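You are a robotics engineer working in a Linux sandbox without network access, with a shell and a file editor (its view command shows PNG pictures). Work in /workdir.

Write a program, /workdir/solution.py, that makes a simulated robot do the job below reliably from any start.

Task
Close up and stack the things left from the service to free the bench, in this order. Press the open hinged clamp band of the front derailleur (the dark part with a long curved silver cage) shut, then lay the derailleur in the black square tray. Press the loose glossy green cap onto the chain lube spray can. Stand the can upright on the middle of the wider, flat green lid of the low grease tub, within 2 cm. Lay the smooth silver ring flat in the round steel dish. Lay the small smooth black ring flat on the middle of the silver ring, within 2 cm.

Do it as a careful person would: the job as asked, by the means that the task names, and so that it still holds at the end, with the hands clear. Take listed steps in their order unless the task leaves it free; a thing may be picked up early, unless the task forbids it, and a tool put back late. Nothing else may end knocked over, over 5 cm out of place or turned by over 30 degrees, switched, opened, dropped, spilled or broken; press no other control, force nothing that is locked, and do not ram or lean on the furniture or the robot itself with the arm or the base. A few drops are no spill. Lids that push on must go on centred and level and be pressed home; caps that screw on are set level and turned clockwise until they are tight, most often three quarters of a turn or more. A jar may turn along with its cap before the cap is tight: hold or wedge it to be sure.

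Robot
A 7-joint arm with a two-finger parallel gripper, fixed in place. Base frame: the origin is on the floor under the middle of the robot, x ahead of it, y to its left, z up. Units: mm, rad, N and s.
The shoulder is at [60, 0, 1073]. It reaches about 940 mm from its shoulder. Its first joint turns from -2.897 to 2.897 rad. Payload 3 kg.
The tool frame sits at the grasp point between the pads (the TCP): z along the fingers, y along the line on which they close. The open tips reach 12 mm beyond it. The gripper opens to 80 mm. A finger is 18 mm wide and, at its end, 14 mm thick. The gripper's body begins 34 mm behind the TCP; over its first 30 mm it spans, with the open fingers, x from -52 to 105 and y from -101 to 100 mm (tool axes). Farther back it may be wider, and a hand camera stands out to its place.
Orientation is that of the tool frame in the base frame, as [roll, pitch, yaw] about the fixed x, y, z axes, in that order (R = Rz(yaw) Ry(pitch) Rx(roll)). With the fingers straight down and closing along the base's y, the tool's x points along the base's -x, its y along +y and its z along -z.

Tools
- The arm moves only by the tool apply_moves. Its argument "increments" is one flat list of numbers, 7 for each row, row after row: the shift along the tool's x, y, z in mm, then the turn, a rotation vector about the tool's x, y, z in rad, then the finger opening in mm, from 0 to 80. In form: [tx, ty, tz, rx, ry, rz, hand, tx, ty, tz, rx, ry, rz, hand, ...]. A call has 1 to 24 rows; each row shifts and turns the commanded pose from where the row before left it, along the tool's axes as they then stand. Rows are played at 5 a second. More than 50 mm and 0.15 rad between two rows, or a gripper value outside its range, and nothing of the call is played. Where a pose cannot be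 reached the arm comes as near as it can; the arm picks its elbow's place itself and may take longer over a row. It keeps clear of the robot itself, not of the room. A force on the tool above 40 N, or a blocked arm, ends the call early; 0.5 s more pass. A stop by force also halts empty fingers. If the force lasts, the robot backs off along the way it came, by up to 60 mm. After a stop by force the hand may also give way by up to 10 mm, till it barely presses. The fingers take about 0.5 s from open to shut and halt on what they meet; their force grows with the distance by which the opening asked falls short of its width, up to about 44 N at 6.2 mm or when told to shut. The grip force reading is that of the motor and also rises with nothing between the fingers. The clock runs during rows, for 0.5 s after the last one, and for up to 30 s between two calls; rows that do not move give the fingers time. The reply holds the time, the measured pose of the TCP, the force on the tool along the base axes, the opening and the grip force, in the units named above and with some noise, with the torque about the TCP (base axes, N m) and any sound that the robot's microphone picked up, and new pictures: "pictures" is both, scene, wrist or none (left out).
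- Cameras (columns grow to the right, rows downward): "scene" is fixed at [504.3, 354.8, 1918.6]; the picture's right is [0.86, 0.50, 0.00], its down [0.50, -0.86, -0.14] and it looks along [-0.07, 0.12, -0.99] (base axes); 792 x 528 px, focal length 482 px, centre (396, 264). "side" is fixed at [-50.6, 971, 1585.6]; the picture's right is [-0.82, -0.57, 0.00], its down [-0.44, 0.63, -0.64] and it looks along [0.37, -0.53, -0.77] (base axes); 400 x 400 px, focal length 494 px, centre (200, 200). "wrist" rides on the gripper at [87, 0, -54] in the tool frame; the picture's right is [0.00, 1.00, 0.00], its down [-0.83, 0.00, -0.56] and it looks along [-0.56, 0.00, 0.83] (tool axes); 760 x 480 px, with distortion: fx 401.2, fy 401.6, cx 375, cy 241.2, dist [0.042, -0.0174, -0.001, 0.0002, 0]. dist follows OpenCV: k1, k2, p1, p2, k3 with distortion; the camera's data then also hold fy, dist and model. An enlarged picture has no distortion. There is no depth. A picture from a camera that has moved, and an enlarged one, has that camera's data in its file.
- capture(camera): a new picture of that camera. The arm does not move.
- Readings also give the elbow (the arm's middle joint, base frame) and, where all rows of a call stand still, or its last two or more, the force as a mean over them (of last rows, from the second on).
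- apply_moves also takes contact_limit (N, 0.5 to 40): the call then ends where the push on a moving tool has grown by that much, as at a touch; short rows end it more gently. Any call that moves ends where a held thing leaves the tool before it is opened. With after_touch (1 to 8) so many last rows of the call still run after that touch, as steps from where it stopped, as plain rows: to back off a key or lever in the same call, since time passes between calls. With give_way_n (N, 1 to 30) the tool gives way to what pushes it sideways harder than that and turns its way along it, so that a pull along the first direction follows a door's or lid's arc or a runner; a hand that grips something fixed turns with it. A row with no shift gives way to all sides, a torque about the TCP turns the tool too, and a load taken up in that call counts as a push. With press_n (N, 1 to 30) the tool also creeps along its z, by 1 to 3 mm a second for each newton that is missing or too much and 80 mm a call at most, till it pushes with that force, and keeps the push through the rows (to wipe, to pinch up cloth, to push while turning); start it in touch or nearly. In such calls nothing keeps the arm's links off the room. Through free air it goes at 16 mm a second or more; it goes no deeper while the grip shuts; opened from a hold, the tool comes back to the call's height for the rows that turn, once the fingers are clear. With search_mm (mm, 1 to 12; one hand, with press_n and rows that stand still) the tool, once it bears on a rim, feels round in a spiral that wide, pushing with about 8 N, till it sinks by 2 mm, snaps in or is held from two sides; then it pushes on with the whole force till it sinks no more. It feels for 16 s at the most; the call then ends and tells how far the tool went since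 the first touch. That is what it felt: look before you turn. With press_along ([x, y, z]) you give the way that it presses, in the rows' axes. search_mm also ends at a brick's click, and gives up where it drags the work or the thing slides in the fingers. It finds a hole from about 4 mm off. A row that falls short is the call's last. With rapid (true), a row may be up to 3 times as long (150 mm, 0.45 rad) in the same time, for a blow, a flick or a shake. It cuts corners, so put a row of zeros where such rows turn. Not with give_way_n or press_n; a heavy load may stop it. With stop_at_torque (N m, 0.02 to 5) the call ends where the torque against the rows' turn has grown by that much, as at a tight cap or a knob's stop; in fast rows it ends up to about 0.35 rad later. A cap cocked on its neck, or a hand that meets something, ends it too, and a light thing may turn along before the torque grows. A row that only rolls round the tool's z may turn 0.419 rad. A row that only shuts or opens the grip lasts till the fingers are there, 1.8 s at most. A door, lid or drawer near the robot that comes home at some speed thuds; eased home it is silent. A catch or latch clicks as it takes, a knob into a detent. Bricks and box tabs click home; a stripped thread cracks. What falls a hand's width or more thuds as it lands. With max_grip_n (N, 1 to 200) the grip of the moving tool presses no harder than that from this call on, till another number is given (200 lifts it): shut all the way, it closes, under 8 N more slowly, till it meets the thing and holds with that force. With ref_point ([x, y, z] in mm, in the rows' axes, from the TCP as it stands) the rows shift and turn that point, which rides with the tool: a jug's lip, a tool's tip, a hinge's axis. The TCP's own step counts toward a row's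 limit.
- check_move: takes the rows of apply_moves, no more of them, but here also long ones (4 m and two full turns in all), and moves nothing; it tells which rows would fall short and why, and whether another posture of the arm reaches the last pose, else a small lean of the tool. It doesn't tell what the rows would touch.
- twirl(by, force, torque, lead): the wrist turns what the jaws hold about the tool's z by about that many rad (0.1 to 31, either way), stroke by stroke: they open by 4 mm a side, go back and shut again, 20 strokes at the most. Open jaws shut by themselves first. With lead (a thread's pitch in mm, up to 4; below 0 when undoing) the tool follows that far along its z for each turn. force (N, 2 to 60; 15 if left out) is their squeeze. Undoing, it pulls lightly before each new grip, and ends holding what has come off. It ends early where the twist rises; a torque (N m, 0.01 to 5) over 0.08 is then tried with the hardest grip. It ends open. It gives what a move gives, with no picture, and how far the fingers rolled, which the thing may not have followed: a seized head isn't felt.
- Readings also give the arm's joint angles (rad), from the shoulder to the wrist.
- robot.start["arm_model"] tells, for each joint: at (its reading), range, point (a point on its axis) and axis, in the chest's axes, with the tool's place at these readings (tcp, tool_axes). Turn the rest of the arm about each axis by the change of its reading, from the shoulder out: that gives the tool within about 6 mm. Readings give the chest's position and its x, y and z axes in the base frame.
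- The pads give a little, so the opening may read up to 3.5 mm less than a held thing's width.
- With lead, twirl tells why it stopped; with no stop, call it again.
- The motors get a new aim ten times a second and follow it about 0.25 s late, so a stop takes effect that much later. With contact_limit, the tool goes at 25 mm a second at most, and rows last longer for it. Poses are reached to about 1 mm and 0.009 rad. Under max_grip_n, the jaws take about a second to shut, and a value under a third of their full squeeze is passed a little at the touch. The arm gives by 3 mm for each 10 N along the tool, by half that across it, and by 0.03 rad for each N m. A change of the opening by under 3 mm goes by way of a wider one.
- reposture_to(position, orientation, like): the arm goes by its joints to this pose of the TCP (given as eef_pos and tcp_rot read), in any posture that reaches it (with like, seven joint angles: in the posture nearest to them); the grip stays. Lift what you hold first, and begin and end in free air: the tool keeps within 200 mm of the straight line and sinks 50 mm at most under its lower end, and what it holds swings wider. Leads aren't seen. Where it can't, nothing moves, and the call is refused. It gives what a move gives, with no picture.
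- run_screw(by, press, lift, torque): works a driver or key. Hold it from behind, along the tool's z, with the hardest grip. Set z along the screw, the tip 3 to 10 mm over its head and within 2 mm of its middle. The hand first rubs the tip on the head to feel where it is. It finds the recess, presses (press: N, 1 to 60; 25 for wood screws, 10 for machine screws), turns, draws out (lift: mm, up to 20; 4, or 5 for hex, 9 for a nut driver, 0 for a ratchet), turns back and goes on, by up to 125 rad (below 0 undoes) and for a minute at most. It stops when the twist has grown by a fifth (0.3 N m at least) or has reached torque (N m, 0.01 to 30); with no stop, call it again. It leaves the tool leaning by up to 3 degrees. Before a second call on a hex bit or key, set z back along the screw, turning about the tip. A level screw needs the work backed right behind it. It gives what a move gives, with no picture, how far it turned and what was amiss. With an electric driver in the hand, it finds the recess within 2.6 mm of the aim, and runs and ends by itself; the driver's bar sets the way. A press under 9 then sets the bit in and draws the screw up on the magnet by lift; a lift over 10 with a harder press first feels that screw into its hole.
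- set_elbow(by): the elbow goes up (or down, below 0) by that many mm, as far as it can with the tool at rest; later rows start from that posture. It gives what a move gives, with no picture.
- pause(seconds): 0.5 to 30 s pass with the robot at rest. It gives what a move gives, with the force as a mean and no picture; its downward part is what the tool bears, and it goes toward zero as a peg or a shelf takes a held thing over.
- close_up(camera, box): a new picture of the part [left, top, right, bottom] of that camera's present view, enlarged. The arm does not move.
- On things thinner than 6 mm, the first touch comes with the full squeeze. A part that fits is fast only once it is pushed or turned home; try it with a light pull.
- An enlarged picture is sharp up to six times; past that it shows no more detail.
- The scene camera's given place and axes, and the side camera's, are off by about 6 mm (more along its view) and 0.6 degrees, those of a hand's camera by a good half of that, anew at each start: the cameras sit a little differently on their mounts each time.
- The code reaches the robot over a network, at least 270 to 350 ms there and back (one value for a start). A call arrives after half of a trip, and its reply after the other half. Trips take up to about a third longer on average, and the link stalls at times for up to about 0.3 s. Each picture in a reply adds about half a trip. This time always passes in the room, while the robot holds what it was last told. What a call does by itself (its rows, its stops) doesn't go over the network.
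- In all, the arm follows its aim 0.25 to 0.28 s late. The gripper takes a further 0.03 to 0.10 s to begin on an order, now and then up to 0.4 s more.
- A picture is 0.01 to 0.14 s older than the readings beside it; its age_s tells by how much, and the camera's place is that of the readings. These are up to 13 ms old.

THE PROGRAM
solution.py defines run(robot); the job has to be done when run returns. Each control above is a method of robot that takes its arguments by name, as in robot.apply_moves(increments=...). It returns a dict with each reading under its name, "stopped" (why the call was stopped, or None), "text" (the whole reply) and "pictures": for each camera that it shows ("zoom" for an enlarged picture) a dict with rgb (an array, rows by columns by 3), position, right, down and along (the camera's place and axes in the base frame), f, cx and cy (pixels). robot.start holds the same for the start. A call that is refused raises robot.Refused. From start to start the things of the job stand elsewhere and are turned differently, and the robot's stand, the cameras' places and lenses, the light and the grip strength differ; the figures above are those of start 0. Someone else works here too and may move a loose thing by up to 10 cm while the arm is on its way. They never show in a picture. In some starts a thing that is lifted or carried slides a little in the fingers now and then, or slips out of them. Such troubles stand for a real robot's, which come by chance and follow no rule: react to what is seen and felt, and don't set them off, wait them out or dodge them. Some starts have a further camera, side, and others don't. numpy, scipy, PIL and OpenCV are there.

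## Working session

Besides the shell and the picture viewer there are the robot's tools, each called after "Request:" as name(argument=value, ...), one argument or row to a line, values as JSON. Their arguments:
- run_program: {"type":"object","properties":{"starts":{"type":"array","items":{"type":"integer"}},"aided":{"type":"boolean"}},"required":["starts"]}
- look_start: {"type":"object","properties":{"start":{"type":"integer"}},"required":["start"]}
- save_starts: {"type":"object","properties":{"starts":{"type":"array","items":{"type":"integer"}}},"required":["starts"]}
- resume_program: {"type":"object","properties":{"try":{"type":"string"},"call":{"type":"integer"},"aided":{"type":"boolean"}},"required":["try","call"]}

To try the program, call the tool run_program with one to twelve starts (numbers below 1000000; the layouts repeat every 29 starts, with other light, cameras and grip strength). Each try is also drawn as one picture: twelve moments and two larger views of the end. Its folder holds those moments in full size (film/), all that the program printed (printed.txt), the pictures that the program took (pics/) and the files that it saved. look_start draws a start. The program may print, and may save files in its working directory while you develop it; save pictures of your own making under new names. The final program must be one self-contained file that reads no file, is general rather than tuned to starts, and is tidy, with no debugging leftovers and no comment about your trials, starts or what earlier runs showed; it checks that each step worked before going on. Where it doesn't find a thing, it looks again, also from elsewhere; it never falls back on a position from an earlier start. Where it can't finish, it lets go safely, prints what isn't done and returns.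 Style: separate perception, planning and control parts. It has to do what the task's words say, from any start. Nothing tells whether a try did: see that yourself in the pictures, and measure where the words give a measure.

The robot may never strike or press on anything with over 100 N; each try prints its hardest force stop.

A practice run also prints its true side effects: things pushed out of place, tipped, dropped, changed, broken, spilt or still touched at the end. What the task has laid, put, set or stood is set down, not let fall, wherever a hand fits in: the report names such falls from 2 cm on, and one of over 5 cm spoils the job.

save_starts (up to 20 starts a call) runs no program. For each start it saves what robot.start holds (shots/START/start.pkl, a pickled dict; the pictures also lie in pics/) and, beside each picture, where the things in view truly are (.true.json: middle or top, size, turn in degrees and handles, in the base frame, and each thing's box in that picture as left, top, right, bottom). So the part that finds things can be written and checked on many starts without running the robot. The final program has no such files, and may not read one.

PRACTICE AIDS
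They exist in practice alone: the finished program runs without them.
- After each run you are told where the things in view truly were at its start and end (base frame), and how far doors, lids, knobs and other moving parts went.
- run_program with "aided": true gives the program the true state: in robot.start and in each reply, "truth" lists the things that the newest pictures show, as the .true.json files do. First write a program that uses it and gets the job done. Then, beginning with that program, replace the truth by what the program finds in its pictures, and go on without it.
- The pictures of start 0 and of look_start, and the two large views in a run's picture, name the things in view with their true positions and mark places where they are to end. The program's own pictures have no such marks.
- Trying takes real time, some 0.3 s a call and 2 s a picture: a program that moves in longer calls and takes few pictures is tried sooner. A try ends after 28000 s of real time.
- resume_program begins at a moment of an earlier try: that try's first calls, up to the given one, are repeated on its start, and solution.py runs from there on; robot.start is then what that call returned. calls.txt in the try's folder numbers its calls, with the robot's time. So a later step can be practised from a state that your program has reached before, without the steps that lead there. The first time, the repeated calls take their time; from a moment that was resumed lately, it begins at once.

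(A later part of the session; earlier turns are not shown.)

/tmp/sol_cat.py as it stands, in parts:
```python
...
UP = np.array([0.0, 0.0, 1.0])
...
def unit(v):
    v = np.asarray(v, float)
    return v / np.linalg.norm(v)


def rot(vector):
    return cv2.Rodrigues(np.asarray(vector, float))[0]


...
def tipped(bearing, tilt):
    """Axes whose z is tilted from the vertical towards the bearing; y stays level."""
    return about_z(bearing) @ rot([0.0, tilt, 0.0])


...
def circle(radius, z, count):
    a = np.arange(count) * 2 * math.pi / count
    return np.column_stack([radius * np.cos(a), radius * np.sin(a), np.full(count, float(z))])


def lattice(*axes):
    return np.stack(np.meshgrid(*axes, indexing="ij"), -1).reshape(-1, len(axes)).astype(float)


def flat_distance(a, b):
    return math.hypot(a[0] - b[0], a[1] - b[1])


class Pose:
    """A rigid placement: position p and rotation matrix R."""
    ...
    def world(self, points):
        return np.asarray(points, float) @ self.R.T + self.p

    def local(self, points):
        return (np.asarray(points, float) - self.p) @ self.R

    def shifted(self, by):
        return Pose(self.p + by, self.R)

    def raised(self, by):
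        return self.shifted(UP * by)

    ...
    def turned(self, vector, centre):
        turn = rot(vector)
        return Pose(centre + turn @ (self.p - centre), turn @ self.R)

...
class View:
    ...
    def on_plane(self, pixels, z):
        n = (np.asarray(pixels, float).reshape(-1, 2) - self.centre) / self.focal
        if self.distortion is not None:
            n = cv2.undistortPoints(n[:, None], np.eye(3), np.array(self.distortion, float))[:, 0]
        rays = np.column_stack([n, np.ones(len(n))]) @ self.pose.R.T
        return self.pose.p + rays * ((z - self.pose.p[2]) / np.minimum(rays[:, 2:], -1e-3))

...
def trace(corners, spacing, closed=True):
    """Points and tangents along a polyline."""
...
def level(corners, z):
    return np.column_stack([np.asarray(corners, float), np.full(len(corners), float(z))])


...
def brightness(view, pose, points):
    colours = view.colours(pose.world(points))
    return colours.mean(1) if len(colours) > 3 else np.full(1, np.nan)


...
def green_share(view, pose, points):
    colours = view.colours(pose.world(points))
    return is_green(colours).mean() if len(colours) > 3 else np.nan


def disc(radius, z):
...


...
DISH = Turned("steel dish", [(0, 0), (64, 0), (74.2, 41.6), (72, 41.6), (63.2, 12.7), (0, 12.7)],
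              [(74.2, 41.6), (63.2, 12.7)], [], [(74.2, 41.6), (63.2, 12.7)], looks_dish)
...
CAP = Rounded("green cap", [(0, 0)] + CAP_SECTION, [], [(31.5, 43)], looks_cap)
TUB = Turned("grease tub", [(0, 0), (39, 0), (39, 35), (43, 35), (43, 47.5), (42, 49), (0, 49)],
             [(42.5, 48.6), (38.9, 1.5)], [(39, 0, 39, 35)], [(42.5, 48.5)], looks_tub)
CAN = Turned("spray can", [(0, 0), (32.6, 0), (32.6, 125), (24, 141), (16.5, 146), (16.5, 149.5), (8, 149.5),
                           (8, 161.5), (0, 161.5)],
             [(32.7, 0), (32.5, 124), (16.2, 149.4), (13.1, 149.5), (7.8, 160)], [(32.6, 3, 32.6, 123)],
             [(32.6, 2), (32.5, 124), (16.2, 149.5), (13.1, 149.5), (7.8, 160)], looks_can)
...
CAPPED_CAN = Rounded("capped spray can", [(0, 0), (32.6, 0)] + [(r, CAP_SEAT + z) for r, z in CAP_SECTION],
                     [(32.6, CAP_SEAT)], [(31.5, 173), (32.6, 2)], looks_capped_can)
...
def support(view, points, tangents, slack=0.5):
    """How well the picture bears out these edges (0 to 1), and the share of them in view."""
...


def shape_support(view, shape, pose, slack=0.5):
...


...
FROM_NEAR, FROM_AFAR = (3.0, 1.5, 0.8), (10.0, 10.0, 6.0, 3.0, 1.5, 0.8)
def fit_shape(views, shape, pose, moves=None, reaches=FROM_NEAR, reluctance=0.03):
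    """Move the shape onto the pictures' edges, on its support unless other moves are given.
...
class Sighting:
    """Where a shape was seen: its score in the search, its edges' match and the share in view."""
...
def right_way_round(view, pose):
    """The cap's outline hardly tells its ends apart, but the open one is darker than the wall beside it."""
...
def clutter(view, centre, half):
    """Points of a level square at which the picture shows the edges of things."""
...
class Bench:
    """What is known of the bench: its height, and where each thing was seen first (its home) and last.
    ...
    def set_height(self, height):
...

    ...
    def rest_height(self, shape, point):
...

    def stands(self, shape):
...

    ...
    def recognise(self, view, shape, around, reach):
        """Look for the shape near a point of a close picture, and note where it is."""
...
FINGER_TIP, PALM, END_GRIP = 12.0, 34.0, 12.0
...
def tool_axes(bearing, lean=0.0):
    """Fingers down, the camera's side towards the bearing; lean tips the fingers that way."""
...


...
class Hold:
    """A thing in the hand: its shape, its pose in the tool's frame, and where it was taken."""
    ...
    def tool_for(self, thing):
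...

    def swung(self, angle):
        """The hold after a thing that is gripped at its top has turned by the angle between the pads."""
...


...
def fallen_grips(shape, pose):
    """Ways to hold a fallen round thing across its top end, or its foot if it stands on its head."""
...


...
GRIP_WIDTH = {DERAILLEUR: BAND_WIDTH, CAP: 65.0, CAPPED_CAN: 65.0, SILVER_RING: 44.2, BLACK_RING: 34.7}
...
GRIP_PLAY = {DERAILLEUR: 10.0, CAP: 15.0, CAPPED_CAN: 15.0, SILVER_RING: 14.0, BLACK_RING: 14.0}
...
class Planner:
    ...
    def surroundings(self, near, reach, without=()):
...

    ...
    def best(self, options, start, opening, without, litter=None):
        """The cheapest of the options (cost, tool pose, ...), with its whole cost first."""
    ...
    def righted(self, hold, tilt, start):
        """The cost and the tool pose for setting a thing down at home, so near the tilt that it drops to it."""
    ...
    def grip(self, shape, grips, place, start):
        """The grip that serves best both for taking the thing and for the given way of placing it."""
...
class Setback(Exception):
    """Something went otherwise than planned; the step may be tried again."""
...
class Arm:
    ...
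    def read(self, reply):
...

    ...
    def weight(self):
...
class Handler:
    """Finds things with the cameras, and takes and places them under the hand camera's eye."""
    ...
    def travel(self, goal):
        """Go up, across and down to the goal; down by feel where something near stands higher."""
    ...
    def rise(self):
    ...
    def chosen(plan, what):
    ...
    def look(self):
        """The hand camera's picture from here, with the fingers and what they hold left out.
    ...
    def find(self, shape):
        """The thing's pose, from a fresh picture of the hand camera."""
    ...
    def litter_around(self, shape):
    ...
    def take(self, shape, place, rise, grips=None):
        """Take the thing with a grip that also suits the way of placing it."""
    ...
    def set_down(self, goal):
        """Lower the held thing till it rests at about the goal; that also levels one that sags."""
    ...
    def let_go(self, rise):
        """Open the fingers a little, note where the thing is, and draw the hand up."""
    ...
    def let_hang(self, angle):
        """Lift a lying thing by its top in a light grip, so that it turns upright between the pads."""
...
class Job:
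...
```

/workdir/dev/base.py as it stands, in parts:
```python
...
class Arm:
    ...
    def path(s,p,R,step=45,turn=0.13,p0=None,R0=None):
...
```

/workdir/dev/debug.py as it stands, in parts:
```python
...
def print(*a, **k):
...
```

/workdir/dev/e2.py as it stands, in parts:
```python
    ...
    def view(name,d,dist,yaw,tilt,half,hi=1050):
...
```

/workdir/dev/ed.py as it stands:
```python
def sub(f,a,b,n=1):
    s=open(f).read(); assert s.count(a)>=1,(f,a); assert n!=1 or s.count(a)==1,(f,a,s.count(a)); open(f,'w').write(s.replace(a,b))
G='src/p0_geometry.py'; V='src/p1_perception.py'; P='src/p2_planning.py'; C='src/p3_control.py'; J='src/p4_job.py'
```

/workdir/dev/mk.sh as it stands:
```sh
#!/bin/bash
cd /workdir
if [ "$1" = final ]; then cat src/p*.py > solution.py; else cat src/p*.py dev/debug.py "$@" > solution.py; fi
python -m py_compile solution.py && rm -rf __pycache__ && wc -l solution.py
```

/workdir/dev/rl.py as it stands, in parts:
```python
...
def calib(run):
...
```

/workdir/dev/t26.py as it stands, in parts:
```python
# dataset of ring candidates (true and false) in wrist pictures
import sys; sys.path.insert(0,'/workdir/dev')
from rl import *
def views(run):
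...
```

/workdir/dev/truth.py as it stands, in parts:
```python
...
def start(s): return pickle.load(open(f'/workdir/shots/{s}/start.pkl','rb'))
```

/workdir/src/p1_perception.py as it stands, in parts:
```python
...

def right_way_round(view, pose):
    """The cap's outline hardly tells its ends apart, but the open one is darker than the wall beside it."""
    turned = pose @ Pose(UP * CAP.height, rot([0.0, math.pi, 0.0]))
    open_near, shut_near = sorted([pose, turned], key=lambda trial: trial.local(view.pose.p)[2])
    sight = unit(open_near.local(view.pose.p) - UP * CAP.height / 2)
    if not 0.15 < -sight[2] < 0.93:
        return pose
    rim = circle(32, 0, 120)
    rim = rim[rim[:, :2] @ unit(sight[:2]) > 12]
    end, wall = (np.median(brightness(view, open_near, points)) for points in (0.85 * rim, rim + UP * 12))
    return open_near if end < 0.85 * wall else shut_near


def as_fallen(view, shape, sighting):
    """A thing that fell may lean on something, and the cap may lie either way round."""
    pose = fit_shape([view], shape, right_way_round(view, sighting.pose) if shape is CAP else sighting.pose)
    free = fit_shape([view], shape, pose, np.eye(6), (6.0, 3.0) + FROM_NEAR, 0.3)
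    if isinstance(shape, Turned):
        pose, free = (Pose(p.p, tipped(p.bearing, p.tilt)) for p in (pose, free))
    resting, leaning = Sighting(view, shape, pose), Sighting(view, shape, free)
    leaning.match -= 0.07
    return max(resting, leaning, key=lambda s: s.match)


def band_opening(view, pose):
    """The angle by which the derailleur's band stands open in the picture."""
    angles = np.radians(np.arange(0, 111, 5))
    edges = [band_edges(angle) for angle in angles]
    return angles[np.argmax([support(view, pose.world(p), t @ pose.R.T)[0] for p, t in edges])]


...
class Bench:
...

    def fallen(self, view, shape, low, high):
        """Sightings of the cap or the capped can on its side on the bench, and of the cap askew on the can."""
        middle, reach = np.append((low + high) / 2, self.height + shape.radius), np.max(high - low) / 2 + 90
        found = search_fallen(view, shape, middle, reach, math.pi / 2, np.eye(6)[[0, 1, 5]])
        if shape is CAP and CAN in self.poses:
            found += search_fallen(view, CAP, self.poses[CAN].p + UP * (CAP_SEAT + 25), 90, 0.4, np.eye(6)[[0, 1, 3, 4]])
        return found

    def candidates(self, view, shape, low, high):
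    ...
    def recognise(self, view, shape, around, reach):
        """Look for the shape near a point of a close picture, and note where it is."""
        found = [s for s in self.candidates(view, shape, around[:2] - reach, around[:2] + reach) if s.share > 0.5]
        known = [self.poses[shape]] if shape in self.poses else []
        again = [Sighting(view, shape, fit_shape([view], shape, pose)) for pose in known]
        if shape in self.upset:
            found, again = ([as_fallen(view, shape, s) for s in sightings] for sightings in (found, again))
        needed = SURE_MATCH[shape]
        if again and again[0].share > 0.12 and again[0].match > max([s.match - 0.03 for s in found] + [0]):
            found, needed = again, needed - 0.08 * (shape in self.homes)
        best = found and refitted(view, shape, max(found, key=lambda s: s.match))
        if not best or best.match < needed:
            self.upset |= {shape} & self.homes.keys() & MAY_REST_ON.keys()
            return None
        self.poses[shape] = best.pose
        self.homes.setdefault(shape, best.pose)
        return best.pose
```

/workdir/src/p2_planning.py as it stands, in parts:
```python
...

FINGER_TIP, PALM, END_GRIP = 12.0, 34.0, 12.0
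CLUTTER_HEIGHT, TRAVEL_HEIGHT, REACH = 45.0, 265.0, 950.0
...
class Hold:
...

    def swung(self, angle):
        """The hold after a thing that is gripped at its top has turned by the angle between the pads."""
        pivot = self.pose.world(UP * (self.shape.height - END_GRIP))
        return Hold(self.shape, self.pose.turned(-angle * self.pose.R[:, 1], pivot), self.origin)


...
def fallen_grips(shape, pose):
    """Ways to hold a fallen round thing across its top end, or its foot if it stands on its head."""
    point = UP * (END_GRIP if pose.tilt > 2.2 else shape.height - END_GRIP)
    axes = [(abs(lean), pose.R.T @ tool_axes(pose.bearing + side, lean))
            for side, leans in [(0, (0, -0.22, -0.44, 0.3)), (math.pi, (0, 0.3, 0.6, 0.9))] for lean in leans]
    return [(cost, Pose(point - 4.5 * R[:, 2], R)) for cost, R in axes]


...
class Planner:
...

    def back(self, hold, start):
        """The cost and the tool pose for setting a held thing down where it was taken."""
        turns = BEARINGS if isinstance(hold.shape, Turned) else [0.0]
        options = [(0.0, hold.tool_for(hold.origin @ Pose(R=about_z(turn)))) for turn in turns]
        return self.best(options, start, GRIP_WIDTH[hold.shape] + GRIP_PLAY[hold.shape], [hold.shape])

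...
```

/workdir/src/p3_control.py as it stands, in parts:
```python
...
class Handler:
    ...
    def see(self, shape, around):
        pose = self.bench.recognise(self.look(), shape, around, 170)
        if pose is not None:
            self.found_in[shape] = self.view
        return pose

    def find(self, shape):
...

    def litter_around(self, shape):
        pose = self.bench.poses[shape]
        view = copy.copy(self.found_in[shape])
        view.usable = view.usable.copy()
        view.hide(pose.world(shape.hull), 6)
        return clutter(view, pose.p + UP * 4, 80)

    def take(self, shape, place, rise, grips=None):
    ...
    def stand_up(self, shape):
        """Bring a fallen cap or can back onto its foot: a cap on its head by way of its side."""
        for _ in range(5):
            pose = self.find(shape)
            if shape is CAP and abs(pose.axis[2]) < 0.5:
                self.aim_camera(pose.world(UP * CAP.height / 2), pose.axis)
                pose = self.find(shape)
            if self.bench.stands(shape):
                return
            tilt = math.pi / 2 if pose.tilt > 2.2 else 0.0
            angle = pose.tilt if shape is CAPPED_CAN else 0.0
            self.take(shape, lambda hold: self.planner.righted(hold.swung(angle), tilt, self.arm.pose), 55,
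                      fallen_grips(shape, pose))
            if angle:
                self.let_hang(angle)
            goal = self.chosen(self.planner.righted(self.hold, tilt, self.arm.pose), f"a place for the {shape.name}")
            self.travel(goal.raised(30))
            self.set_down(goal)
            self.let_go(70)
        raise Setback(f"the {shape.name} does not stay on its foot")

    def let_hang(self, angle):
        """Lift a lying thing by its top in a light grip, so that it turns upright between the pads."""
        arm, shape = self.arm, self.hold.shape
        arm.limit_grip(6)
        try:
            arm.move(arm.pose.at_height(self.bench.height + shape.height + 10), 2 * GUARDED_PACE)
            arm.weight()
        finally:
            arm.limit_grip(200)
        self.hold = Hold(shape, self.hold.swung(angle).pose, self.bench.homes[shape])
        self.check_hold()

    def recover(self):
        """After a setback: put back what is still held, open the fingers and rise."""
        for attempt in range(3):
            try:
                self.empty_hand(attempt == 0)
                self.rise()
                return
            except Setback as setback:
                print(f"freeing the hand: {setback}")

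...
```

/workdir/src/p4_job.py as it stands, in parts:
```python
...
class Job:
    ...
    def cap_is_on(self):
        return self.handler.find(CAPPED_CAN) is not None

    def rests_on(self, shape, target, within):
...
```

View /workdir/view/m1.png

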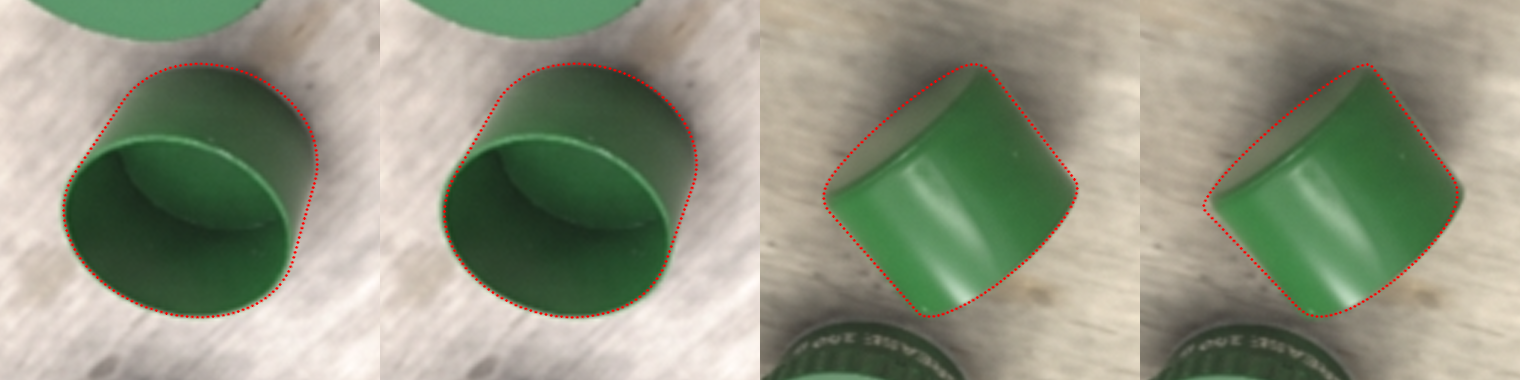

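```bash
cd /workdir && cat > /tmp/e1.py <<'EOF'
import sys; sys.path.insert(0,'/workdir/dev')
from ed import *
s=open(V).read()
a=s.index('def right_way_round'); b=s.index('def band_opening')
s=s[:a]+'''def right_way_round(view, pose, likely_axis):
    """The cap's outline hardly tells its ends apart, but the open one is dark and has a crisp lip."""
    ways = [fit_shape([view], CAP, way) for way in (pose, pose @ Pose(UP * CAP.height, rot([0.0, math.pi, 0.0])))]
    open_near, shut_near = sorted(ways, key=lambda way: way.local(view.pose.p)[2])
    sight = unit(open_near.local(view.pose.p) - UP * CAP.height / 2)
    lip, tangents = trace(circle(31.7, 0, 72), 1.0)
    near = lip[:, :2] @ unit(sight[:2]) > 10
    crispness, share = support(view, open_near.world(lip[near]), tangents[near] @ open_near.R.T, 0.6)
    if share < 0.7 or not 0.2 < -sight[2] < 0.93:
        return max(ways, key=lambda way: way.axis @ likely_axis)
    end, wall = (np.median(brightness(view, open_near, points)) for points in (0.85 * lip[near], lip[near] + UP * 12))
    return open_near if crispness > 0.79 and end < 0.9 * wall else shut_near


'''+s[b:]
open(V,'w').write(s)
sub(V,'''    def fallen(self, view, shape, low, high):''','''    def is_borne(self, shape, pose):
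        """A bigger green thing looks like a cap in mid air; a fallen thing must rest on something."""
        lowest, middle = pose.world(shape.hull)[:, 2].min(), pose.world(UP * shape.height / 2)
        if shape is CAP and CAN in self.poses and flat_distance(middle, self.poses[CAN].p) < 35:
            return 100 < lowest - self.height < CAN.height + 5
        return -8 < lowest - self.height < 25 or abs(lowest - self.rest_height(shape, middle)) < 8

    def as_fallen(self, view, shape, sighting):
        """A thing that fell may lean on something, and the cap may lie either way round."""
        pose = sighting.pose
        if shape is CAP:
            pose = right_way_round(view, pose, self.poses.get(CAP, Pose()).axis)
        free = fit_shape([view], shape, pose, np.eye(6), (6.0, 3.0) + FROM_NEAR, 0.3)
        if isinstance(shape, Turned):
            pose, free = (Pose(p.p, tipped(p.bearing, p.tilt)) for p in (pose, free))
        resting, leaning = Sighting(view, shape, pose), Sighting(view, shape, free)
        return leaning if leaning.match > resting.match + 0.07 and self.is_borne(shape, free) else resting

    def fallen(self, view, shape, low, high):''')
sub(V,'''np.eye(6)[[0, 1, 3, 4]])
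        return found
''','''np.eye(6)[[0, 1, 3, 4]])
        return [s for s in found if self.is_borne(shape, s.pose)]
''')
sub(V,"([as_fallen(view, shape, s) for s","([self.as_fallen(view, shape, s) for s")
EOF
python /tmp/e1.py && cat > dev/t34.py <<'EOF'
import sys; sys.path.insert(0,'/workdir/dev')
from t26 import *
cases=[('021_start12',62,[262,439],None),('021_start24',61,[181,506],None),('021_start3',39,[560,441],None),('021_start19',67,[809,127],[808,126.5]),('020_start1',45,[682,-26],None),
 ('022_start12',45,None,None),('022_start12',49,None,None),('022_start12',53,None,None),('022_start12',72,None,None)]+[('023_start19',n,[590,-163],None) for n in (50,53,57,61,76,97,101)]+[('023_start5',55,[219,769],[60,850]),('023_start5',63,[219,769],[60,850])]
for run,n,c,can in cases:
    v=dict(views(run))[n]; z=calib(run)[1]; t=time.time()
    c=c or v.on_plane([[380,200]],z)[0][:2]
    b=Bench(); b.set_height(z); b.homes[CAP]=Pose(); b.upset.add(CAP); b.poses[CAP]=Pose([*c,z])
    if can: b.poses[CAN]=Pose([*can,z])
    p=b.recognise(v,CAP,np.array([*c,z]),170)
    print(run,n,'%.1fs'%(time.time()-t),p and (p.world([0,0,23]).round(),round(math.degrees(p.tilt)),round(math.degrees(p.bearing)),np.round(shape_support(v,CAP,p),2)),b.stands(CAP))
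EOF
python dev/t34.py; grep -h "seen spray can" runs/023_start5/log.txt | head -1
```

```text
021_start12 62 1.6s (array([238., 393., 793.]), 90, 45, array([0.97, 1.  ])) False
021_start24 61 2.0s (array([189., 433., 793.]), 90, -84, array([0.78, 1.  ])) False
021_start3 39 1.7s (array([626., 538., 784.]), 180, 0, array([0.98, 1.  ])) False
021_start19 67 2.2s (array([825., 140., 913.]), 30, 40, array([0.99, 1.  ])) False
020_start1 45 1.8s (array([683., -26., 783.]), 0, 0, array([0.99, 1.  ])) True
022_start12 45 3.1s (array([120., 495., 793.]), 90, 109, array([0.99, 1.  ])) False
022_start12 49 2.7s (array([119., 493., 793.]), 90, 109, array([0.94, 1.  ])) False
022_start12 53 2.6s (array([121., 493., 793.]), 90, 108, array([0.95, 1.  ])) False
022_start12 72 3.1s (array([267., 387., 784.]), 0, 0, array([0.97, 1.  ])) True
023_start19 50 2.2s (array([ 590., -163.,  792.]), 90, -135, array([0.97, 1.  ])) False
023_start19 53 1.7s (array([ 594., -159.,  792.]), 31, 43, array([0.98, 1.  ])) False
023_start19 57 2.3s (array([ 589., -164.,  792.]), 90, -135, array([0.82, 1.  ])) False
023_start19 61 1.7s (array([ 590., -163.,  792.]), 90, -135, array([0.97, 1.  ])) False
023_start19 76 1.7s (array([ 590., -163.,  792.]), 90, -135, array([0.97, 1.  ])) False
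023_start19 97 1.8s (array([ 590., -163.,  792.]), 90, -136, array([0.99, 1.  ])) False
023_start19 101 2.5s (array([ 590., -163.,  792.]), 90, -135, array([0.99, 1.  ])) False
023_start5 55 1.3s None True
023_start5 63 2.1s None True
   35    seen spray can [20.3 805.9 759.9] yaw 0 tilt 0 match 0.81 share 1.00 err [-0.7 2.9]
```

```bash
cd /workdir && cat > /tmp/e2.py <<'EOF'
import sys; sys.path.insert(0,'/workdir/dev')
from ed import *
sub(V,'''        return leaning if leaning.match > resting.match + 0.07 and self.is_borne(shape, free) else resting
''','''        leaning.match -= 0.07
        return leaning if leaning.match > resting.match and self.is_borne(shape, free) else resting
''')
# a lying can whose top the fingers cannot get at is first laid a little aside
sub(P,'''    def swung(self, angle):
        """The hold after a thing that is gripped at its top has turned by the angle between the pads."""
        pivot = self.pose.world(UP * (self.shape.height - END_GRIP))
        return Hold(self.shape, self.pose.turned(-angle * self.pose.R[:, 1], pivot), self.origin)
''','''    def swung(self, angle):
        """The hold after a fallen thing has turned towards upright by the angle between the pads."""
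        return Hold(self.shape, self.pose.turned(-angle * self.pose.R[:, 1], UP * PAD_MIDDLE), self.origin)
''')
sub(P,"FINGER_TIP, PALM, END_GRIP = 12.0, 34.0, 12.0","FINGER_TIP, PAD_MIDDLE, PALM, END_GRIP = 12.0, 4.5, 34.0, 12.0")
sub(P,'''    return [(cost, Pose(point - 4.5 * R[:, 2], R)) for cost, R in axes]
''','''    return [(cost, Pose(point - PAD_MIDDLE * R[:, 2], R)) for cost, R in axes]


def body_grips(shape, pose):
    """Ways to hold a lying round thing across its body, so that it stays level."""
    axes = [pose.R.T @ tool_axes(pose.bearing + side) for side in (0, math.pi)]
    return [(abs(share - 0.45), Pose(UP * share * shape.height - PAD_MIDDLE * R[:, 2], R))
            for share in (0.45, 0.3, 0.6) for R in axes]
''')
sub(P,'''    def back(self, hold, start):''','''    def aside(self, hold, lying, litter, start):
        """The cost and the tool pose for laying a thing down near where it lay, with more room round it."""
        shape, options = hold.shape, []
        others = cKDTree(np.vstack([self.surroundings(lying.p, 300, [shape]), litter])[:, :2])
        for shift in np.vstack([circle(25, 0, 12), circle(50, 0, 12)]):
            thing = lying.shifted(shift)
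            gaps = others.query(thing.world(lattice([0], [0], np.linspace(15, shape.height - END_GRIP, 9)))[:, :2])[0]
            cost = np.maximum(shape.radius + 8 - gaps, 0).sum() + np.maximum(shape.radius + 35 - gaps[-1], 0)
            options.append((0.3 * cost + 0.02 * np.linalg.norm(shift), hold.tool_for(thing)))
        return self.best(options, start, GRIP_WIDTH[shape] + GRIP_PLAY[shape], [shape])

    def back(self, hold, start):''')
sub(C,'''        return clutter(view, pose.p + UP * 4, 80)
''','''        return clutter(view, np.append(pose.world(UP * shape.height / 2)[:2], pose.world(shape.hull)[:, 2].min() + 4), half)
''')
sub(C,"def litter_around(self, shape):","def litter_around(self, shape, half=80):")
s=open(C).read()
a=s.index('            tilt = math.pi / 2 if pose.tilt > 2.2 else 0.0'); b=s.index('    def let_hang')
s=s[:a]+'''            tilt = math.pi / 2 if pose.tilt > 2.2 else 0.0
            angle = pose.tilt if shape is CAPPED_CAN else 0.0
            grips = fallen_grips(shape, pose)

            def place(hold):
                return self.planner.righted(hold.swung(angle), tilt, self.arm.pose)

            if angle and self.planner.grip(shape, grips, place, self.arm.pose) is None:
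                self.lay_aside(shape)
                continue
            self.take(shape, place, 55, grips)
            if angle:
                self.let_hang(angle)
            self.put_down(self.planner.righted(self.hold, tilt, self.arm.pose))
        raise Setback(f"the {shape.name} does not stay on its foot")

    def put_down(self, plan):
        goal = self.chosen(plan, f"a place for the {self.hold.shape.name}")
        self.travel(goal.raised(30))
        self.set_down(goal)
        self.let_go(70)

    def lay_aside(self, shape):
        """Move a lying thing away from what keeps the fingers from its top."""
        lying, litter = self.bench.poses[shape], self.litter_around(shape, 170)

        def place(hold):
            return self.planner.aside(hold, lying, litter, self.arm.pose)

        self.take(shape, place, 55, body_grips(shape, lying))
        self.put_down(place(self.hold))

'''+s[b:]
open(C,'w').write(s)
EOF
python /tmp/e2.py && python dev/t34.py | sed -n '4p;11p'; tail -30 runs/019_start27/calls.txt | cut -c1-100 | head -5; grep -n "left the" runs/019_start27/calls.txt runs/019_start27/log.txt | cut -c1-200; grep -n "deliberate" runs/023_start24/log.txt; sed -n '/stand the can on the grease tub: deliberate/,+3p' runs/023_start24/log.txt | cut -c1-120; grep -n "" runs/023_start24/calls.txt | sed -n '150,175p' | cut -c1-110
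```

```text
021_start19 67 2.7s (array([825., 140., 913.]), 30, 40, array([0.99, 1.  ])) False
023_start19 53 2.2s (array([ 590., -163.,  792.]), 90, -135, array([0.98, 1.  ])) False
168 427.9 s apply_moves
169 429.0 s apply_moves
170 429.3 s capture
171 433.0 s apply_moves
172 434.0 s apply_moves
runs/019_start27/log.txt:176:  452 #112 apply 12  t286 [190.8 766.6 994.0] F [0.0 0.3 -0.4] op 0.0 q [1.3 0.8 0.2 1.2 -0.2 1.1 -2.7] STOP stopped in row 12: the held thing left the tool; the commanded
runs/019_start27/log.txt:178:  452 PRINT stand the can on the grease tub: stopped in row 12: the held thing left the tool; the commanded pose is now the measured one
59:   50 PRINT press the cap onto the can: deliberate topple
145:  134 PRINT stand the can on the grease tub: deliberate topple
  134 PRINT stand the can on the grease tub: deliberate topple
  134 #96 pause  0  t201 [250.2 695.9 980.0] F [0.1 0.2 0.2] op 0.2 q [1.0 0.8 0.2 1.3 0.7 1.3 1.1]  | HELD true-tool [-
  135 #97 apply  2  t202 [251.2 695.3 1025.8] F [0.0 0.8 -1.3] op 0.2 q [1.0 0.7 0.2 1.3 0.7 1.4 1.2]  
  136 #98 capture wrist eef [251.2 695.3 1025.8]
```

```bash
cd /workdir && wc -l runs/023_start24/calls.txt; sed -n '92,102p' runs/023_start24/calls.txt; grep -n "seen capped" runs/019_start27/log.txt | head -4 | cut -c1-120; cat > dev/x_resume.py <<'EOF'

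# ---- development: go on from a moment at which the can lies on the bench
_init = Job.__init__
def _init2(job, robot):
    _init(job, robot); job.steps = job.steps[2:4]; job.done = {job.steps[0]}
    survey = job.handler.survey
    def survey2(shapes):
        h = job.handler; h.arm.weight(); h.rise(); survey([TUB, DISH])
        home = Pose([*min([(124.4, 705.2), (163.0, 836.0)], key=lambda p: flat_distance(p, robot.start["eef_pos"])), h.bench.height])
        h.bench.homes[CAPPED_CAN] = h.bench.poses[CAPPED_CAN] = home; h.bench.upset.add(CAPPED_CAN); h.find(TUB)
    job.handler.survey = survey2
Job.__init__ = _init2
EOF
```

```text
112 runs/023_start24/calls.txt
92 192.7 s apply_moves
93 194.3 s apply_moves
94 196.1 s apply_moves
95 197.9 s apply_moves
96 200.7 s pause
97 201.9 s apply_moves
98 202.2 s capture
99 208.0 s apply_moves
100 209.0 s apply_moves
101 209.2 s capture
102 217.1 s pause
144:  421    seen capped spray can [74.8 752.6 760.1] yaw 0 tilt 0 match 0.89 share 1.00 err [0.8 -0.4]
155:  430    seen capped spray can [74.4 752.6 760.1] yaw 0 tilt 0 match 0.89 share 1.00 err [0.4 -0.4]
168:  438    seen capped spray can [74.7 752.7 760.1] yaw 0 tilt 0 match 0.95 share 1.00 err [0.7 -0.3]
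187:  465    NOT seen capped spray can
```

```bash
cd /workdir && cat > dev/x_resume.py <<'EOF'

# ---- development: go on from a moment at which the can lies on the bench
_init = Job.__init__
def _init2(job, robot):
    _init(job, robot); job.steps = job.steps[2:4]; job.done = {job.steps[0]}
    survey = job.handler.survey
    def survey2(shapes):
        h = job.handler; h.arm.weight(); h.rise(); survey([TUB, DISH])
        home = Pose([*_HOME, h.bench.height])
        h.bench.homes[CAPPED_CAN] = h.bench.poses[CAPPED_CAN] = home; h.bench.upset.add(CAPPED_CAN); h.find(TUB)
    job.handler.survey = survey2
Job.__init__ = _init2
_hinit = Handler.__init__
def _hinit2(h, robot):
    start = dict(robot.start); start["pictures"] = {}
    for name in ("scene", "wrist"): start["pictures"][name] = robot.capture(camera=name)["pictures"][name]
    robot.start = start; _hinit(h, robot)
Handler.__init__ = _hinit2
EOF
echo "_HOME = (74.6, 752.6)" > /tmp/home.py; dev/mk.sh dev/x_resume.py /tmp/home.py
```

```text
1874 solution.py
```

Request:
resume_program(
  try="019_start27",
  call=113,
  aided=true,
)

```text
start 27: the program crashed; ended at 284 s after 1 calls; force stops 0; side effects: lubricant can/cap is still touched; picture: runs/024_start27/film.png
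truly, at the start (base frame, mm): derailleur clamp band middle [557.0, 464.0, 798.0], turned to 100.0 degrees (shut 0.0, open 100.0); front derailleur middle [513.0, 467.0, 778.0], turned 125.0 degrees; gear tray top [730.0, 352.0, 763.0], turned -64.0 degrees; chain lube can middle [75.0, 752.0, 841.0], turned -54.0 degrees; grease tub lid middle [201.0, 781.0, 802.0], turned -45.0 degrees; headset cup middle [416.0, 544.0, 766.0], turned 69.0 degrees; parts dish top [297.0, 649.0, 774.0], turned 133.0 degrees; headset spacer middle [378.0, 432.0, 765.0], turned -124.0 degrees; lid middle [120.0, 672.0, 783.0], turned -45.0 degrees
truly, at the end (base frame, mm): derailleur clamp band middle [733.0, 337.0, 790.0], turned to 0.3 degrees (shut 0.0, open 100.0); front derailleur middle [730.0, 365.0, 782.0], turned 96.0 degrees; gear tray top [730.0, 352.0, 763.0], turned -64.0 degrees; chain lube can middle [182.0, 758.0, 891.0], turned -5.0 degrees; grease tub lid middle [202.0, 781.0, 802.0], turned -44.0 degrees; headset cup middle [416.0, 544.0, 766.0], turned 69.0 degrees; parts dish top [297.0, 649.0, 774.0], turned 133.0 degrees; headset spacer middle [378.0, 432.0, 765.0], turned -124.0 degrees; lid middle [184.0, 758.0, 963.0], turned 4.0 degrees; grease tub middle [202.0, 781.0, 782.0], turned -45.0 degrees; steel parts dish middle [297.0, 649.0, 781.0], turned 133.0 degrees; tyre lever middle [308.0, 891.0, 764.0], turned 39.0 degrees; tyre lever middle [286.0, 921.0, 764.0], turned 46.0 degrees; tyre lever middle [264.0, 951.0, 764.0], turned 53.0 degrees; left pedal middle [424.0, 750.0, 772.0], turned -33.0 degrees; bicycle bell middle [204.0, 1031.0, 782.0], turned -25.0 degrees
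truly, parts that move: derailleur clamp band turns from 0 (shut) to 100 (open) degrees: 100 at the start, -0 to 100 on the way, 0.3 at the end; derailleur cable arm turns from 0 (shut) to 25 (open) degrees: -0 at the start, -0 to -0 on the way, -0 at the end; derailleur cage slides from 0 (shut) to 12 (open) mm: -0 at the start, -0 to -0 on the way, -0 at the end; left pedal spindle turns from 0 (shut) to 360 (open) degrees: -0 at the start, -0 to -0 on the way, -0 at the end; kickstand foot slides from 0 (shut) to 40 (open) mm: 0 at the start, 0 to 0 on the way, 0 at the end; kickstand lock collar turns from 0 (shut) to 180 (open) degrees: -0 at the start, -0 to -0 on the way, -0 at the end; bell lever turns from 0 (shut) to 20 (open) degrees: -0 at the start, -0 to -0 on the way, -0 at the end
Traceback (most recent call last):
  File "solution.py", line 1854, in run
    _run(_Spy(robot))
    ~~~~^^^^^^^^^^^^^
  File "solution.py", line 1775, in run
    job = Job(robot)
  File "solution.py", line 1860, in _init2
    _init(job, robot); job.steps = job.steps[2:4]; job.done = {job.steps[0]}
    ~~~~~^^^^^^^^^^^^
  File "solution.py", line 1829, in new
    out = old(self, *a, **k); show(self, out, *a); return out
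  File "solution.py", line 1621, in __init__
    self.handler = Handler(robot)
                   ~~~~~~~^^^^^^^
  File "solution.py", line 1871, in _hinit2
    for name in ("scene", "wrist"): start["pictures"][name] = robot.capture(camera=name)["pictures"][name]
                                                              ~~~~~~~~~~~~~^^^^^^^^^^^^^
  File "solution.py", line 1819, in call
    if name == "capture": _log("#%d capture" % s.n, k["camera"], "eef", _f(_JOB[0].arm.pose.p))
                                                                           ~~~~^^^
IndexError: list index out of range
```

```bash
cd /workdir && sed -n '108,118p' runs/019_start27/calls.txt; sed -n '170,190p' runs/019_start27/log.txt | cut -c1-210; grep -n "truth\|TRUTH" runs/019_start27/log.txt | tail -4 | cut -c1-160
```

```text
108 274.1 s apply_moves
109 275.7 s apply_moves
110 279.0 s apply_moves
111 282.1 s apply_moves
112 285.9 s apply_moves
113 288.7 s pause
114 289.9 s apply_moves
115 295.9 s apply_moves
116 297.9 s apply_moves
117 299.0 s apply_moves
118 299.3 s capture
  441 #108 apply 10 6.0 t274 [75.4 752.0 913.1] F [-1.3 0.2 0.2] op 80.1 q [1.5 0.8 0.1 1.2 -0.2 1.1 -1.5]  
  442 #109 apply  3  t276 [75.2 751.9 913.2] F [-0.6 0.2 0.2] op 65.8 q [1.5 0.8 0.1 1.2 -0.2 1.1 -1.5]  
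  444 #110 apply  6  t279 [75.5 751.5 928.1] F [0.1 0.4 -1.0] op 65.7 q [1.5 0.8 0.1 1.2 -0.2 1.1 -1.5]  | HELD true-tool [-14 2 85] true-belief [-1 -1 -14] tilt 1/0
  445    plan 0.51 [796.07 1.39 962.20 -0.05 -0.14 -2.80]
  448 #111 apply  5  t282 [75.2 752.3 993.4] F [-0.7 -0.7 -2.2] op 65.7 q [1.5 0.7 0.1 1.2 -0.2 1.2 -1.5]  | HELD true-tool [-14 1 85] true-belief [-1 -1 -14] tilt 1/0
  448       truth lid [74.0, 752.0, 980.0] -45.0 tilt 1 was [74.0, 751.0, 914.0]
  452 #112 apply 12  t286 [190.8 766.6 994.0] F [0.0 0.3 -0.4] op 0.0 q [1.3 0.8 0.2 1.2 -0.2 1.1 -2.7] STOP stopped in row 12: the held thing left the tool; the commanded pose is now the measured one heard: th
  452       TRUTH-MOVED lid [65.0, 594.0, 793.0] -36.0 tilt 90 was [74.0, 752.0, 980.0]
  452 PRINT stand the can on the grease tub: stopped in row 12: the held thing left the tool; the commanded pose is now the measured one
  454 #113 pause  0  t289 [190.8 766.6 994.2] F [0.1 0.6 -0.2] op 0.0 q [1.3 0.8 0.2 1.2 -0.2 1.1 -2.7]  | HELD true-tool [-164 -66 179] true-belief [-125 -83 -129] tilt 90/0
  454       TRUTH-MOVED lid [23.0, 625.0, 792.0] 144.0 tilt 90 was [65.0, 594.0, 793.0]
  454 #114 apply  2  t290 [190.3 766.5 1024.8] F [0.0 0.7 -0.7] op 0.0 q [1.3 0.7 0.2 1.2 -0.2 1.1 -2.7]  
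  455    plan 0.44 [745.23 1.39 1067.22 0.00 0.00 -0.18]
  458 #115 apply 24  t296 [190.6 737.2 1064.2] F [-1.0 -0.3 0.2] op 0.0 q [1.4 0.7 -0.1 1.1 0.0 1.4 -0.4]  
  459 #116 apply  6  t298 [191.4 733.9 1067.0] F [1.2 -0.4 0.0] op 0.0 q [1.5 0.7 -0.1 1.1 0.1 1.4 -0.2]  
  459 #117 apply  1  t299 [191.3 733.9 1067.1] F [0.4 -0.1 0.2] op 0.0 q [1.5 0.7 -0.1 1.1 0.1 1.4 -0.2]  
  461 #118 capture wrist eef [191.3 733.9 1067.1]
  465    NOT seen capped spray can
  467 #119 capture scene eef [191.3 733.9 1067.1]
  476    leads capped spray can
  478 #120 capture side eef [191.3 733.9 1067.1]
47:  214       band truth -0.0
175:  448       truth lid [74.0, 752.0, 980.0] -45.0 tilt 1 was [74.0, 751.0, 914.0]
177:  452       TRUTH-MOVED lid [65.0, 594.0, 793.0] -36.0 tilt 90 was [74.0, 752.0, 980.0]
180:  454       TRUTH-MOVED lid [23.0, 625.0, 792.0] 144.0 tilt 90 was [65.0, 594.0, 793.0]
```

```bash
cd /workdir && sed -i 's/start\["pictures"\]\[name\] = robot.capture/start["pictures"][name] = robot.r.capture/' dev/x_resume.py && echo "_HOME = (124.4, 705.2)" > /tmp/home.py; dev/mk.sh dev/x_resume.py /tmp/home.py
```

```text
1874 solution.py
```

Request:
resume_program(
  try="023_start24",
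  call=97,
  aided=true,
)

```text
start 24: the program ran to its end; ended at 1273 s after 493 calls; force stops 0; side effects: none; picture: runs/025_start24/film.png
truly, at the start (base frame, mm): derailleur clamp band middle [593.0, 147.0, 798.0], turned to 100.0 degrees (shut 0.0, open 100.0); front derailleur middle [614.0, 186.0, 778.0], turned 11.0 degrees; gear tray top [835.0, 72.0, 763.0], turned -145.0 degrees; chain lube can middle [123.0, 704.0, 841.0], turned -109.0 degrees; grease tub lid middle [272.0, 499.0, 802.0], turned -45.0 degrees; headset cup middle [474.0, 88.0, 766.0], turned 80.0 degrees; parts dish top [396.0, 355.0, 774.0], turned -139.0 degrees; headset spacer middle [351.0, 176.0, 765.0], turned 128.0 degrees; lid middle [191.0, 389.0, 783.0], turned -45.0 degrees; grease tub middle [272.0, 499.0, 782.0], turned -45.0 degrees; steel parts dish middle [396.0, 355.0, 781.0], turned -139.0 degrees
truly, at the end (base frame, mm): derailleur clamp band middle [593.0, 147.0, 798.0], turned to 100.0 degrees (shut 0.0, open 100.0); front derailleur middle [614.0, 186.0, 778.0], turned 11.0 degrees; gear tray top [835.0, 72.0, 763.0], turned -145.0 degrees; chain lube can middle [123.0, 704.0, 841.0], turned -109.0 degrees; grease tub lid middle [272.0, 499.0, 802.0], turned -45.0 degrees; headset cup middle [474.0, 88.0, 766.0], turned 80.0 degrees; parts dish top [396.0, 355.0, 774.0], turned -139.0 degrees; headset spacer middle [351.0, 176.0, 765.0], turned 128.0 degrees; lid middle [225.0, 402.0, 783.0], turned -36.0 degrees; grease tub middle [272.0, 499.0, 782.0], turned -45.0 degrees; steel parts dish middle [396.0, 355.0, 781.0], turned -139.0 degrees; left pedal middle [495.0, 467.0, 772.0], turned -33.0 degrees; tyre lever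 middle [379.0, 608.0, 764.0], turned 39.0 degrees; tyre lever middle [357.0, 638.0, 764.0], turned 46.0 degrees; tyre lever middle [335.0, 668.0, 764.0], turned 53.0 degrees; bell lever middle [253.0, 703.0, 777.0], turned to -0.0 degrees (shut 0.0, open 20.0)
truly, parts that move: derailleur clamp band turns from 0 (shut) to 100 (open) degrees: 100 at the start, 100 to 100 on the way, 100 at the end; bell lever turns from 0 (shut) to 20 (open) degrees: -0 at the start, -0 to -0 on the way, -0 at the end; left pedal spindle turns from 0 (shut) to 360 (open) degrees: -0 at the start, -0 to -0 on the way, -0 at the end; right pedal spindle turns from 0 (shut) to 360 (open) degrees: -0 at the start, -0 to -0 on the way, -0 at the end; lamp key slides from 0 (shut) to 2 (open) mm: -0 at the start, -0 to -0 on the way, -0 at the end
stand the can on the grease tub: the capped spray can was not where it had just been seen
stand the can on the grease tub: the capped spray can was not where it had just been seen
stand the can on the grease tub: the capped spray can was not where it had just been seen
stand the can on the grease tub: the capped spray can was not where it had just been seen
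stand the can on the grease tub: the capped spray can was not where it had just been seen
stand the can on the grease tub: the capped spray can was not where it had just been seen
Not done: stand the can on the grease tub
```

```bash
cd /workdir && grep -E "seen|leads" runs/025_start24/log.txt | head -16 | cut -c1-150
```

```text
   70    leads grease tub
   72    leads grease tub [272 502]1.34
   74    leads steel dish [384 349]1.78
   96    seen grease tub [272.6 499.2 760.2] yaw 0 tilt 0 match 0.95 share 1.00 err [0.6 0.2]
  102    NOT seen capped spray can
  105    leads capped spray can [213 397]1.24 [226 387]1.18
  111    seen capped spray can [122.2 705.1 760.2] yaw 0 tilt 0 match 0.92 share 0.37 err [-0.8 1.1]
  112    seen grease tub [272.4 499.0 760.2] yaw 0 tilt 0 match 0.91 share 1.00 err [0.4 0.0]
  117    NOT seen capped spray can
  121    leads capped spray can [213 397]1.23 [226 387]1.20
  126    seen capped spray can [122.1 704.3 760.2] yaw 0 tilt 0 match 0.92 share 0.36 err [-0.9 0.3]
  130    NOT seen capped spray can
  134    NOT seen capped spray can
  138    leads capped spray can [213 397]1.22 [226 387]1.18
  145    seen capped spray can [122.6 703.9 760.2] yaw 0 tilt 0 match 0.92 share 0.36 err [-0.4 -0.1]
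  150    NOT seen capped spray can
```

```bash
cd /workdir && cat > /tmp/e3.py <<'EOF'
import sys; sys.path.insert(0,'/workdir/dev')
from ed import *
sub(C,'''        pose = self.bench.recognise(self.look(), shape, around, 170)
        if pose is not None:
            self.found_in[shape] = self.view
        return pose
''','''        """The thing's pose if most of it shows from here, else None."""
        pose = self.bench.recognise(self.look(), shape, around, 170)
        if pose is None or shape_support(self.view, shape, pose)[1] < 0.5:
            return None
        self.found_in[shape] = self.view
        return pose
''')
sub(J,'''        return self.handler.find(CAPPED_CAN) is not None
''','''        pose = self.handler.find(CAPPED_CAN)
        if green_share(self.handler.view, pose, disc(24, 160)) < 0.3:
            self.bench.poses[CAN] = self.bench.poses.pop(CAPPED_CAN)
            self.bench.upset.add(CAP)
        return CAPPED_CAN in self.bench.poses
''')
EOF
python /tmp/e3.py; echo "_WHICH = [CAPPED_CAN]" > /tmp/which.py; dev/mk.sh dev/x_upset.py /tmp/which.py
```

```text
1888 solution.py
```

Request:
run_program(
  starts=[24,3],
  aided=true,
)

```text
start 24: the program ran to its end; ended at 268 s after 128 calls; force stops 0; side effects: none; picture: runs/026_start24/film.png
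truly, at the start (base frame, mm): derailleur clamp band middle [593.0, 147.0, 798.0], turned to 100.0 degrees (shut 0.0, open 100.0); front derailleur middle [614.0, 186.0, 778.0], turned 11.0 degrees; gear tray top [835.0, 72.0, 763.0], turned -145.0 degrees; chain lube can middle [123.0, 704.0, 841.0], turned -109.0 degrees; grease tub lid middle [272.0, 499.0, 802.0], turned -45.0 degrees; headset cup middle [474.0, 88.0, 766.0], turned 80.0 degrees; parts dish top [396.0, 355.0, 774.0], turned -139.0 degrees; headset spacer middle [351.0, 176.0, 765.0], turned 128.0 degrees; lid middle [191.0, 389.0, 783.0], turned -45.0 degrees; grease tub middle [272.0, 499.0, 782.0], turned -45.0 degrees; steel parts dish middle [396.0, 355.0, 781.0], turned -139.0 degrees
truly, at the end (base frame, mm): derailleur clamp band middle [593.0, 147.0, 798.0], turned to 100.0 degrees (shut 0.0, open 100.0); front derailleur middle [614.0, 186.0, 778.0], turned 11.0 degrees; gear tray top [835.0, 72.0, 763.0], turned -145.0 degrees; chain lube can middle [271.0, 500.0, 890.0], turned -119.0 degrees; grease tub lid middle [272.0, 499.0, 802.0], turned -45.0 degrees; headset cup middle [474.0, 88.0, 766.0], turned 80.0 degrees; parts dish top [396.0, 355.0, 774.0], turned -139.0 degrees; headset spacer middle [351.0, 176.0, 765.0], turned 128.0 degrees; lid middle [271.0, 500.0, 962.0], turned -40.0 degrees; grease tub middle [272.0, 499.0, 782.0], turned -45.0 degrees; tyre lever middle [379.0, 608.0, 764.0], turned 39.0 degrees; tyre lever middle [357.0, 638.0, 764.0], turned 46.0 degrees; steel parts dish middle [396.0, 355.0, 781.0], turned -139.0 degrees; tyre lever middle [335.0, 668.0, 764.0], turned 53.0 degrees; bell lever middle [255.0, 704.0, 777.0], turned to -0.0 degrees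 (shut 0.0, open 20.0); left pedal middle [495.0, 467.0, 772.0], turned -33.0 degrees
truly, parts that move: derailleur clamp band turns from 0 (shut) to 100 (open) degrees: 100 at the start, 100 to 100 on the way, 100 at the end; bell lever turns from 0 (shut) to 20 (open) degrees: -0 at the start, -0 to 2.6 on the way, -0 at the end; left pedal spindle turns from 0 (shut) to 360 (open) degrees: -0 at the start, -0 to -0 on the way, -0 at the end; right pedal spindle turns from 0 (shut) to 360 (open) degrees: -0 at the start, -0 to -0 on the way, -0 at the end; lamp key slides from 0 (shut) to 2 (open) mm: -0 at the start, -0 to -0 on the way, -0 at the end
stand the can on the grease tub: deliberate topple
stand the can on the grease tub: the capped spray can did not come to rest where it should
All steps are done.

start 3: the program ran to its end; ended at 404 s after 176 calls; force stops 0; side effects: none; picture: runs/026_start3/film.png
truly, at the start (base frame, mm): derailleur clamp band middle [742.0, -6.0, 798.0], turned to 100.0 degrees (shut 0.0, open 100.0); front derailleur middle [706.0, -31.0, 778.0], turned 163.0 degrees; gear tray top [791.0, -240.0, 763.0], turned 170.0 degrees; chain lube can middle [561.0, 667.0, 841.0], turned 141.0 degrees; grease tub lid middle [695.0, 460.0, 802.0], turned -90.0 degrees; headset cup middle [507.0, 118.0, 766.0], turned -84.0 degrees; parts dish top [662.0, 312.0, 774.0], turned -4.0 degrees; headset spacer middle [506.0, -51.0, 765.0], turned 81.0 degrees; derailleur cage middle [678.0, -7.0, 802.0], slid to -0.0 (shut 0.0, open 12.0); derailleur cable arm middle [652.0, -100.0, 798.0], turned to -0.0 degrees (shut 0.0, open 25.0)
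truly, at the end (base frame, mm): derailleur clamp band middle [742.0, -6.0, 798.0], turned to 100.0 degrees (shut 0.0, open 100.0); front derailleur middle [706.0, -31.0, 778.0], turned 163.0 degrees; gear tray top [791.0, -240.0, 763.0], turned 170.0 degrees; chain lube can middle [704.0, 450.0, 890.0], turned -100.0 degrees; grease tub lid middle [704.0, 449.0, 802.0], turned -88.0 degrees; headset cup middle [507.0, 118.0, 766.0], turned -84.0 degrees; parts dish top [662.0, 312.0, 774.0], turned -4.0 degrees; headset spacer middle [506.0, -51.0, 765.0], turned 81.0 degrees; lid middle [704.0, 450.0, 962.0], turned 64.0 degrees; grease tub middle [704.0, 449.0, 782.0], turned -88.0 degrees; steel parts dish middle [662.0, 312.0, 781.0], turned -4.0 degrees; tyre lever middle [848.0, 462.0, 764.0], turned -6.0 degrees; tyre lever middle [854.0, 498.0, 764.0], turned 1.0 degrees; tyre lever middle [860.0, 535.0, 764.0], turned 8.0 degrees; left pedal middle [830.0, 280.0, 772.0], turned -78.0 degrees; bicycle bell middle [874.0, 635.0, 782.0], turned -70.0 degrees
truly, parts that move: derailleur clamp band turns from 0 (shut) to 100 (open) degrees: 100 at the start, 100 to 100 on the way, 100 at the end; derailleur cage slides from 0 (shut) to 12 (open) mm: -0 at the start, -0 to -0 on the way, -0 at the end; derailleur cable arm turns from 0 (shut) to 25 (open) degrees: -0 at the start, -0 to -0 on the way, -0 at the end; left pedal spindle turns from 0 (shut) to 360 (open) degrees: -0 at the start, -0 to -0 on the way, -0 at the end; bell lever turns from 0 (shut) to 20 (open) degrees: -0 at the start, -0 to -0 on the way, -0 at the end; lamp key slides from 0 (shut) to 2 (open) mm: -0 at the start, -0 to -0 on the way, -0 at the end
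press the cap onto the can: stopped in row 11: the held thing left the tool; the commanded pose is now the measured one
stand the can on the grease tub: deliberate topple
stand the can on the grease tub: the capped spray can did not come to rest where it should
All steps are done.
```

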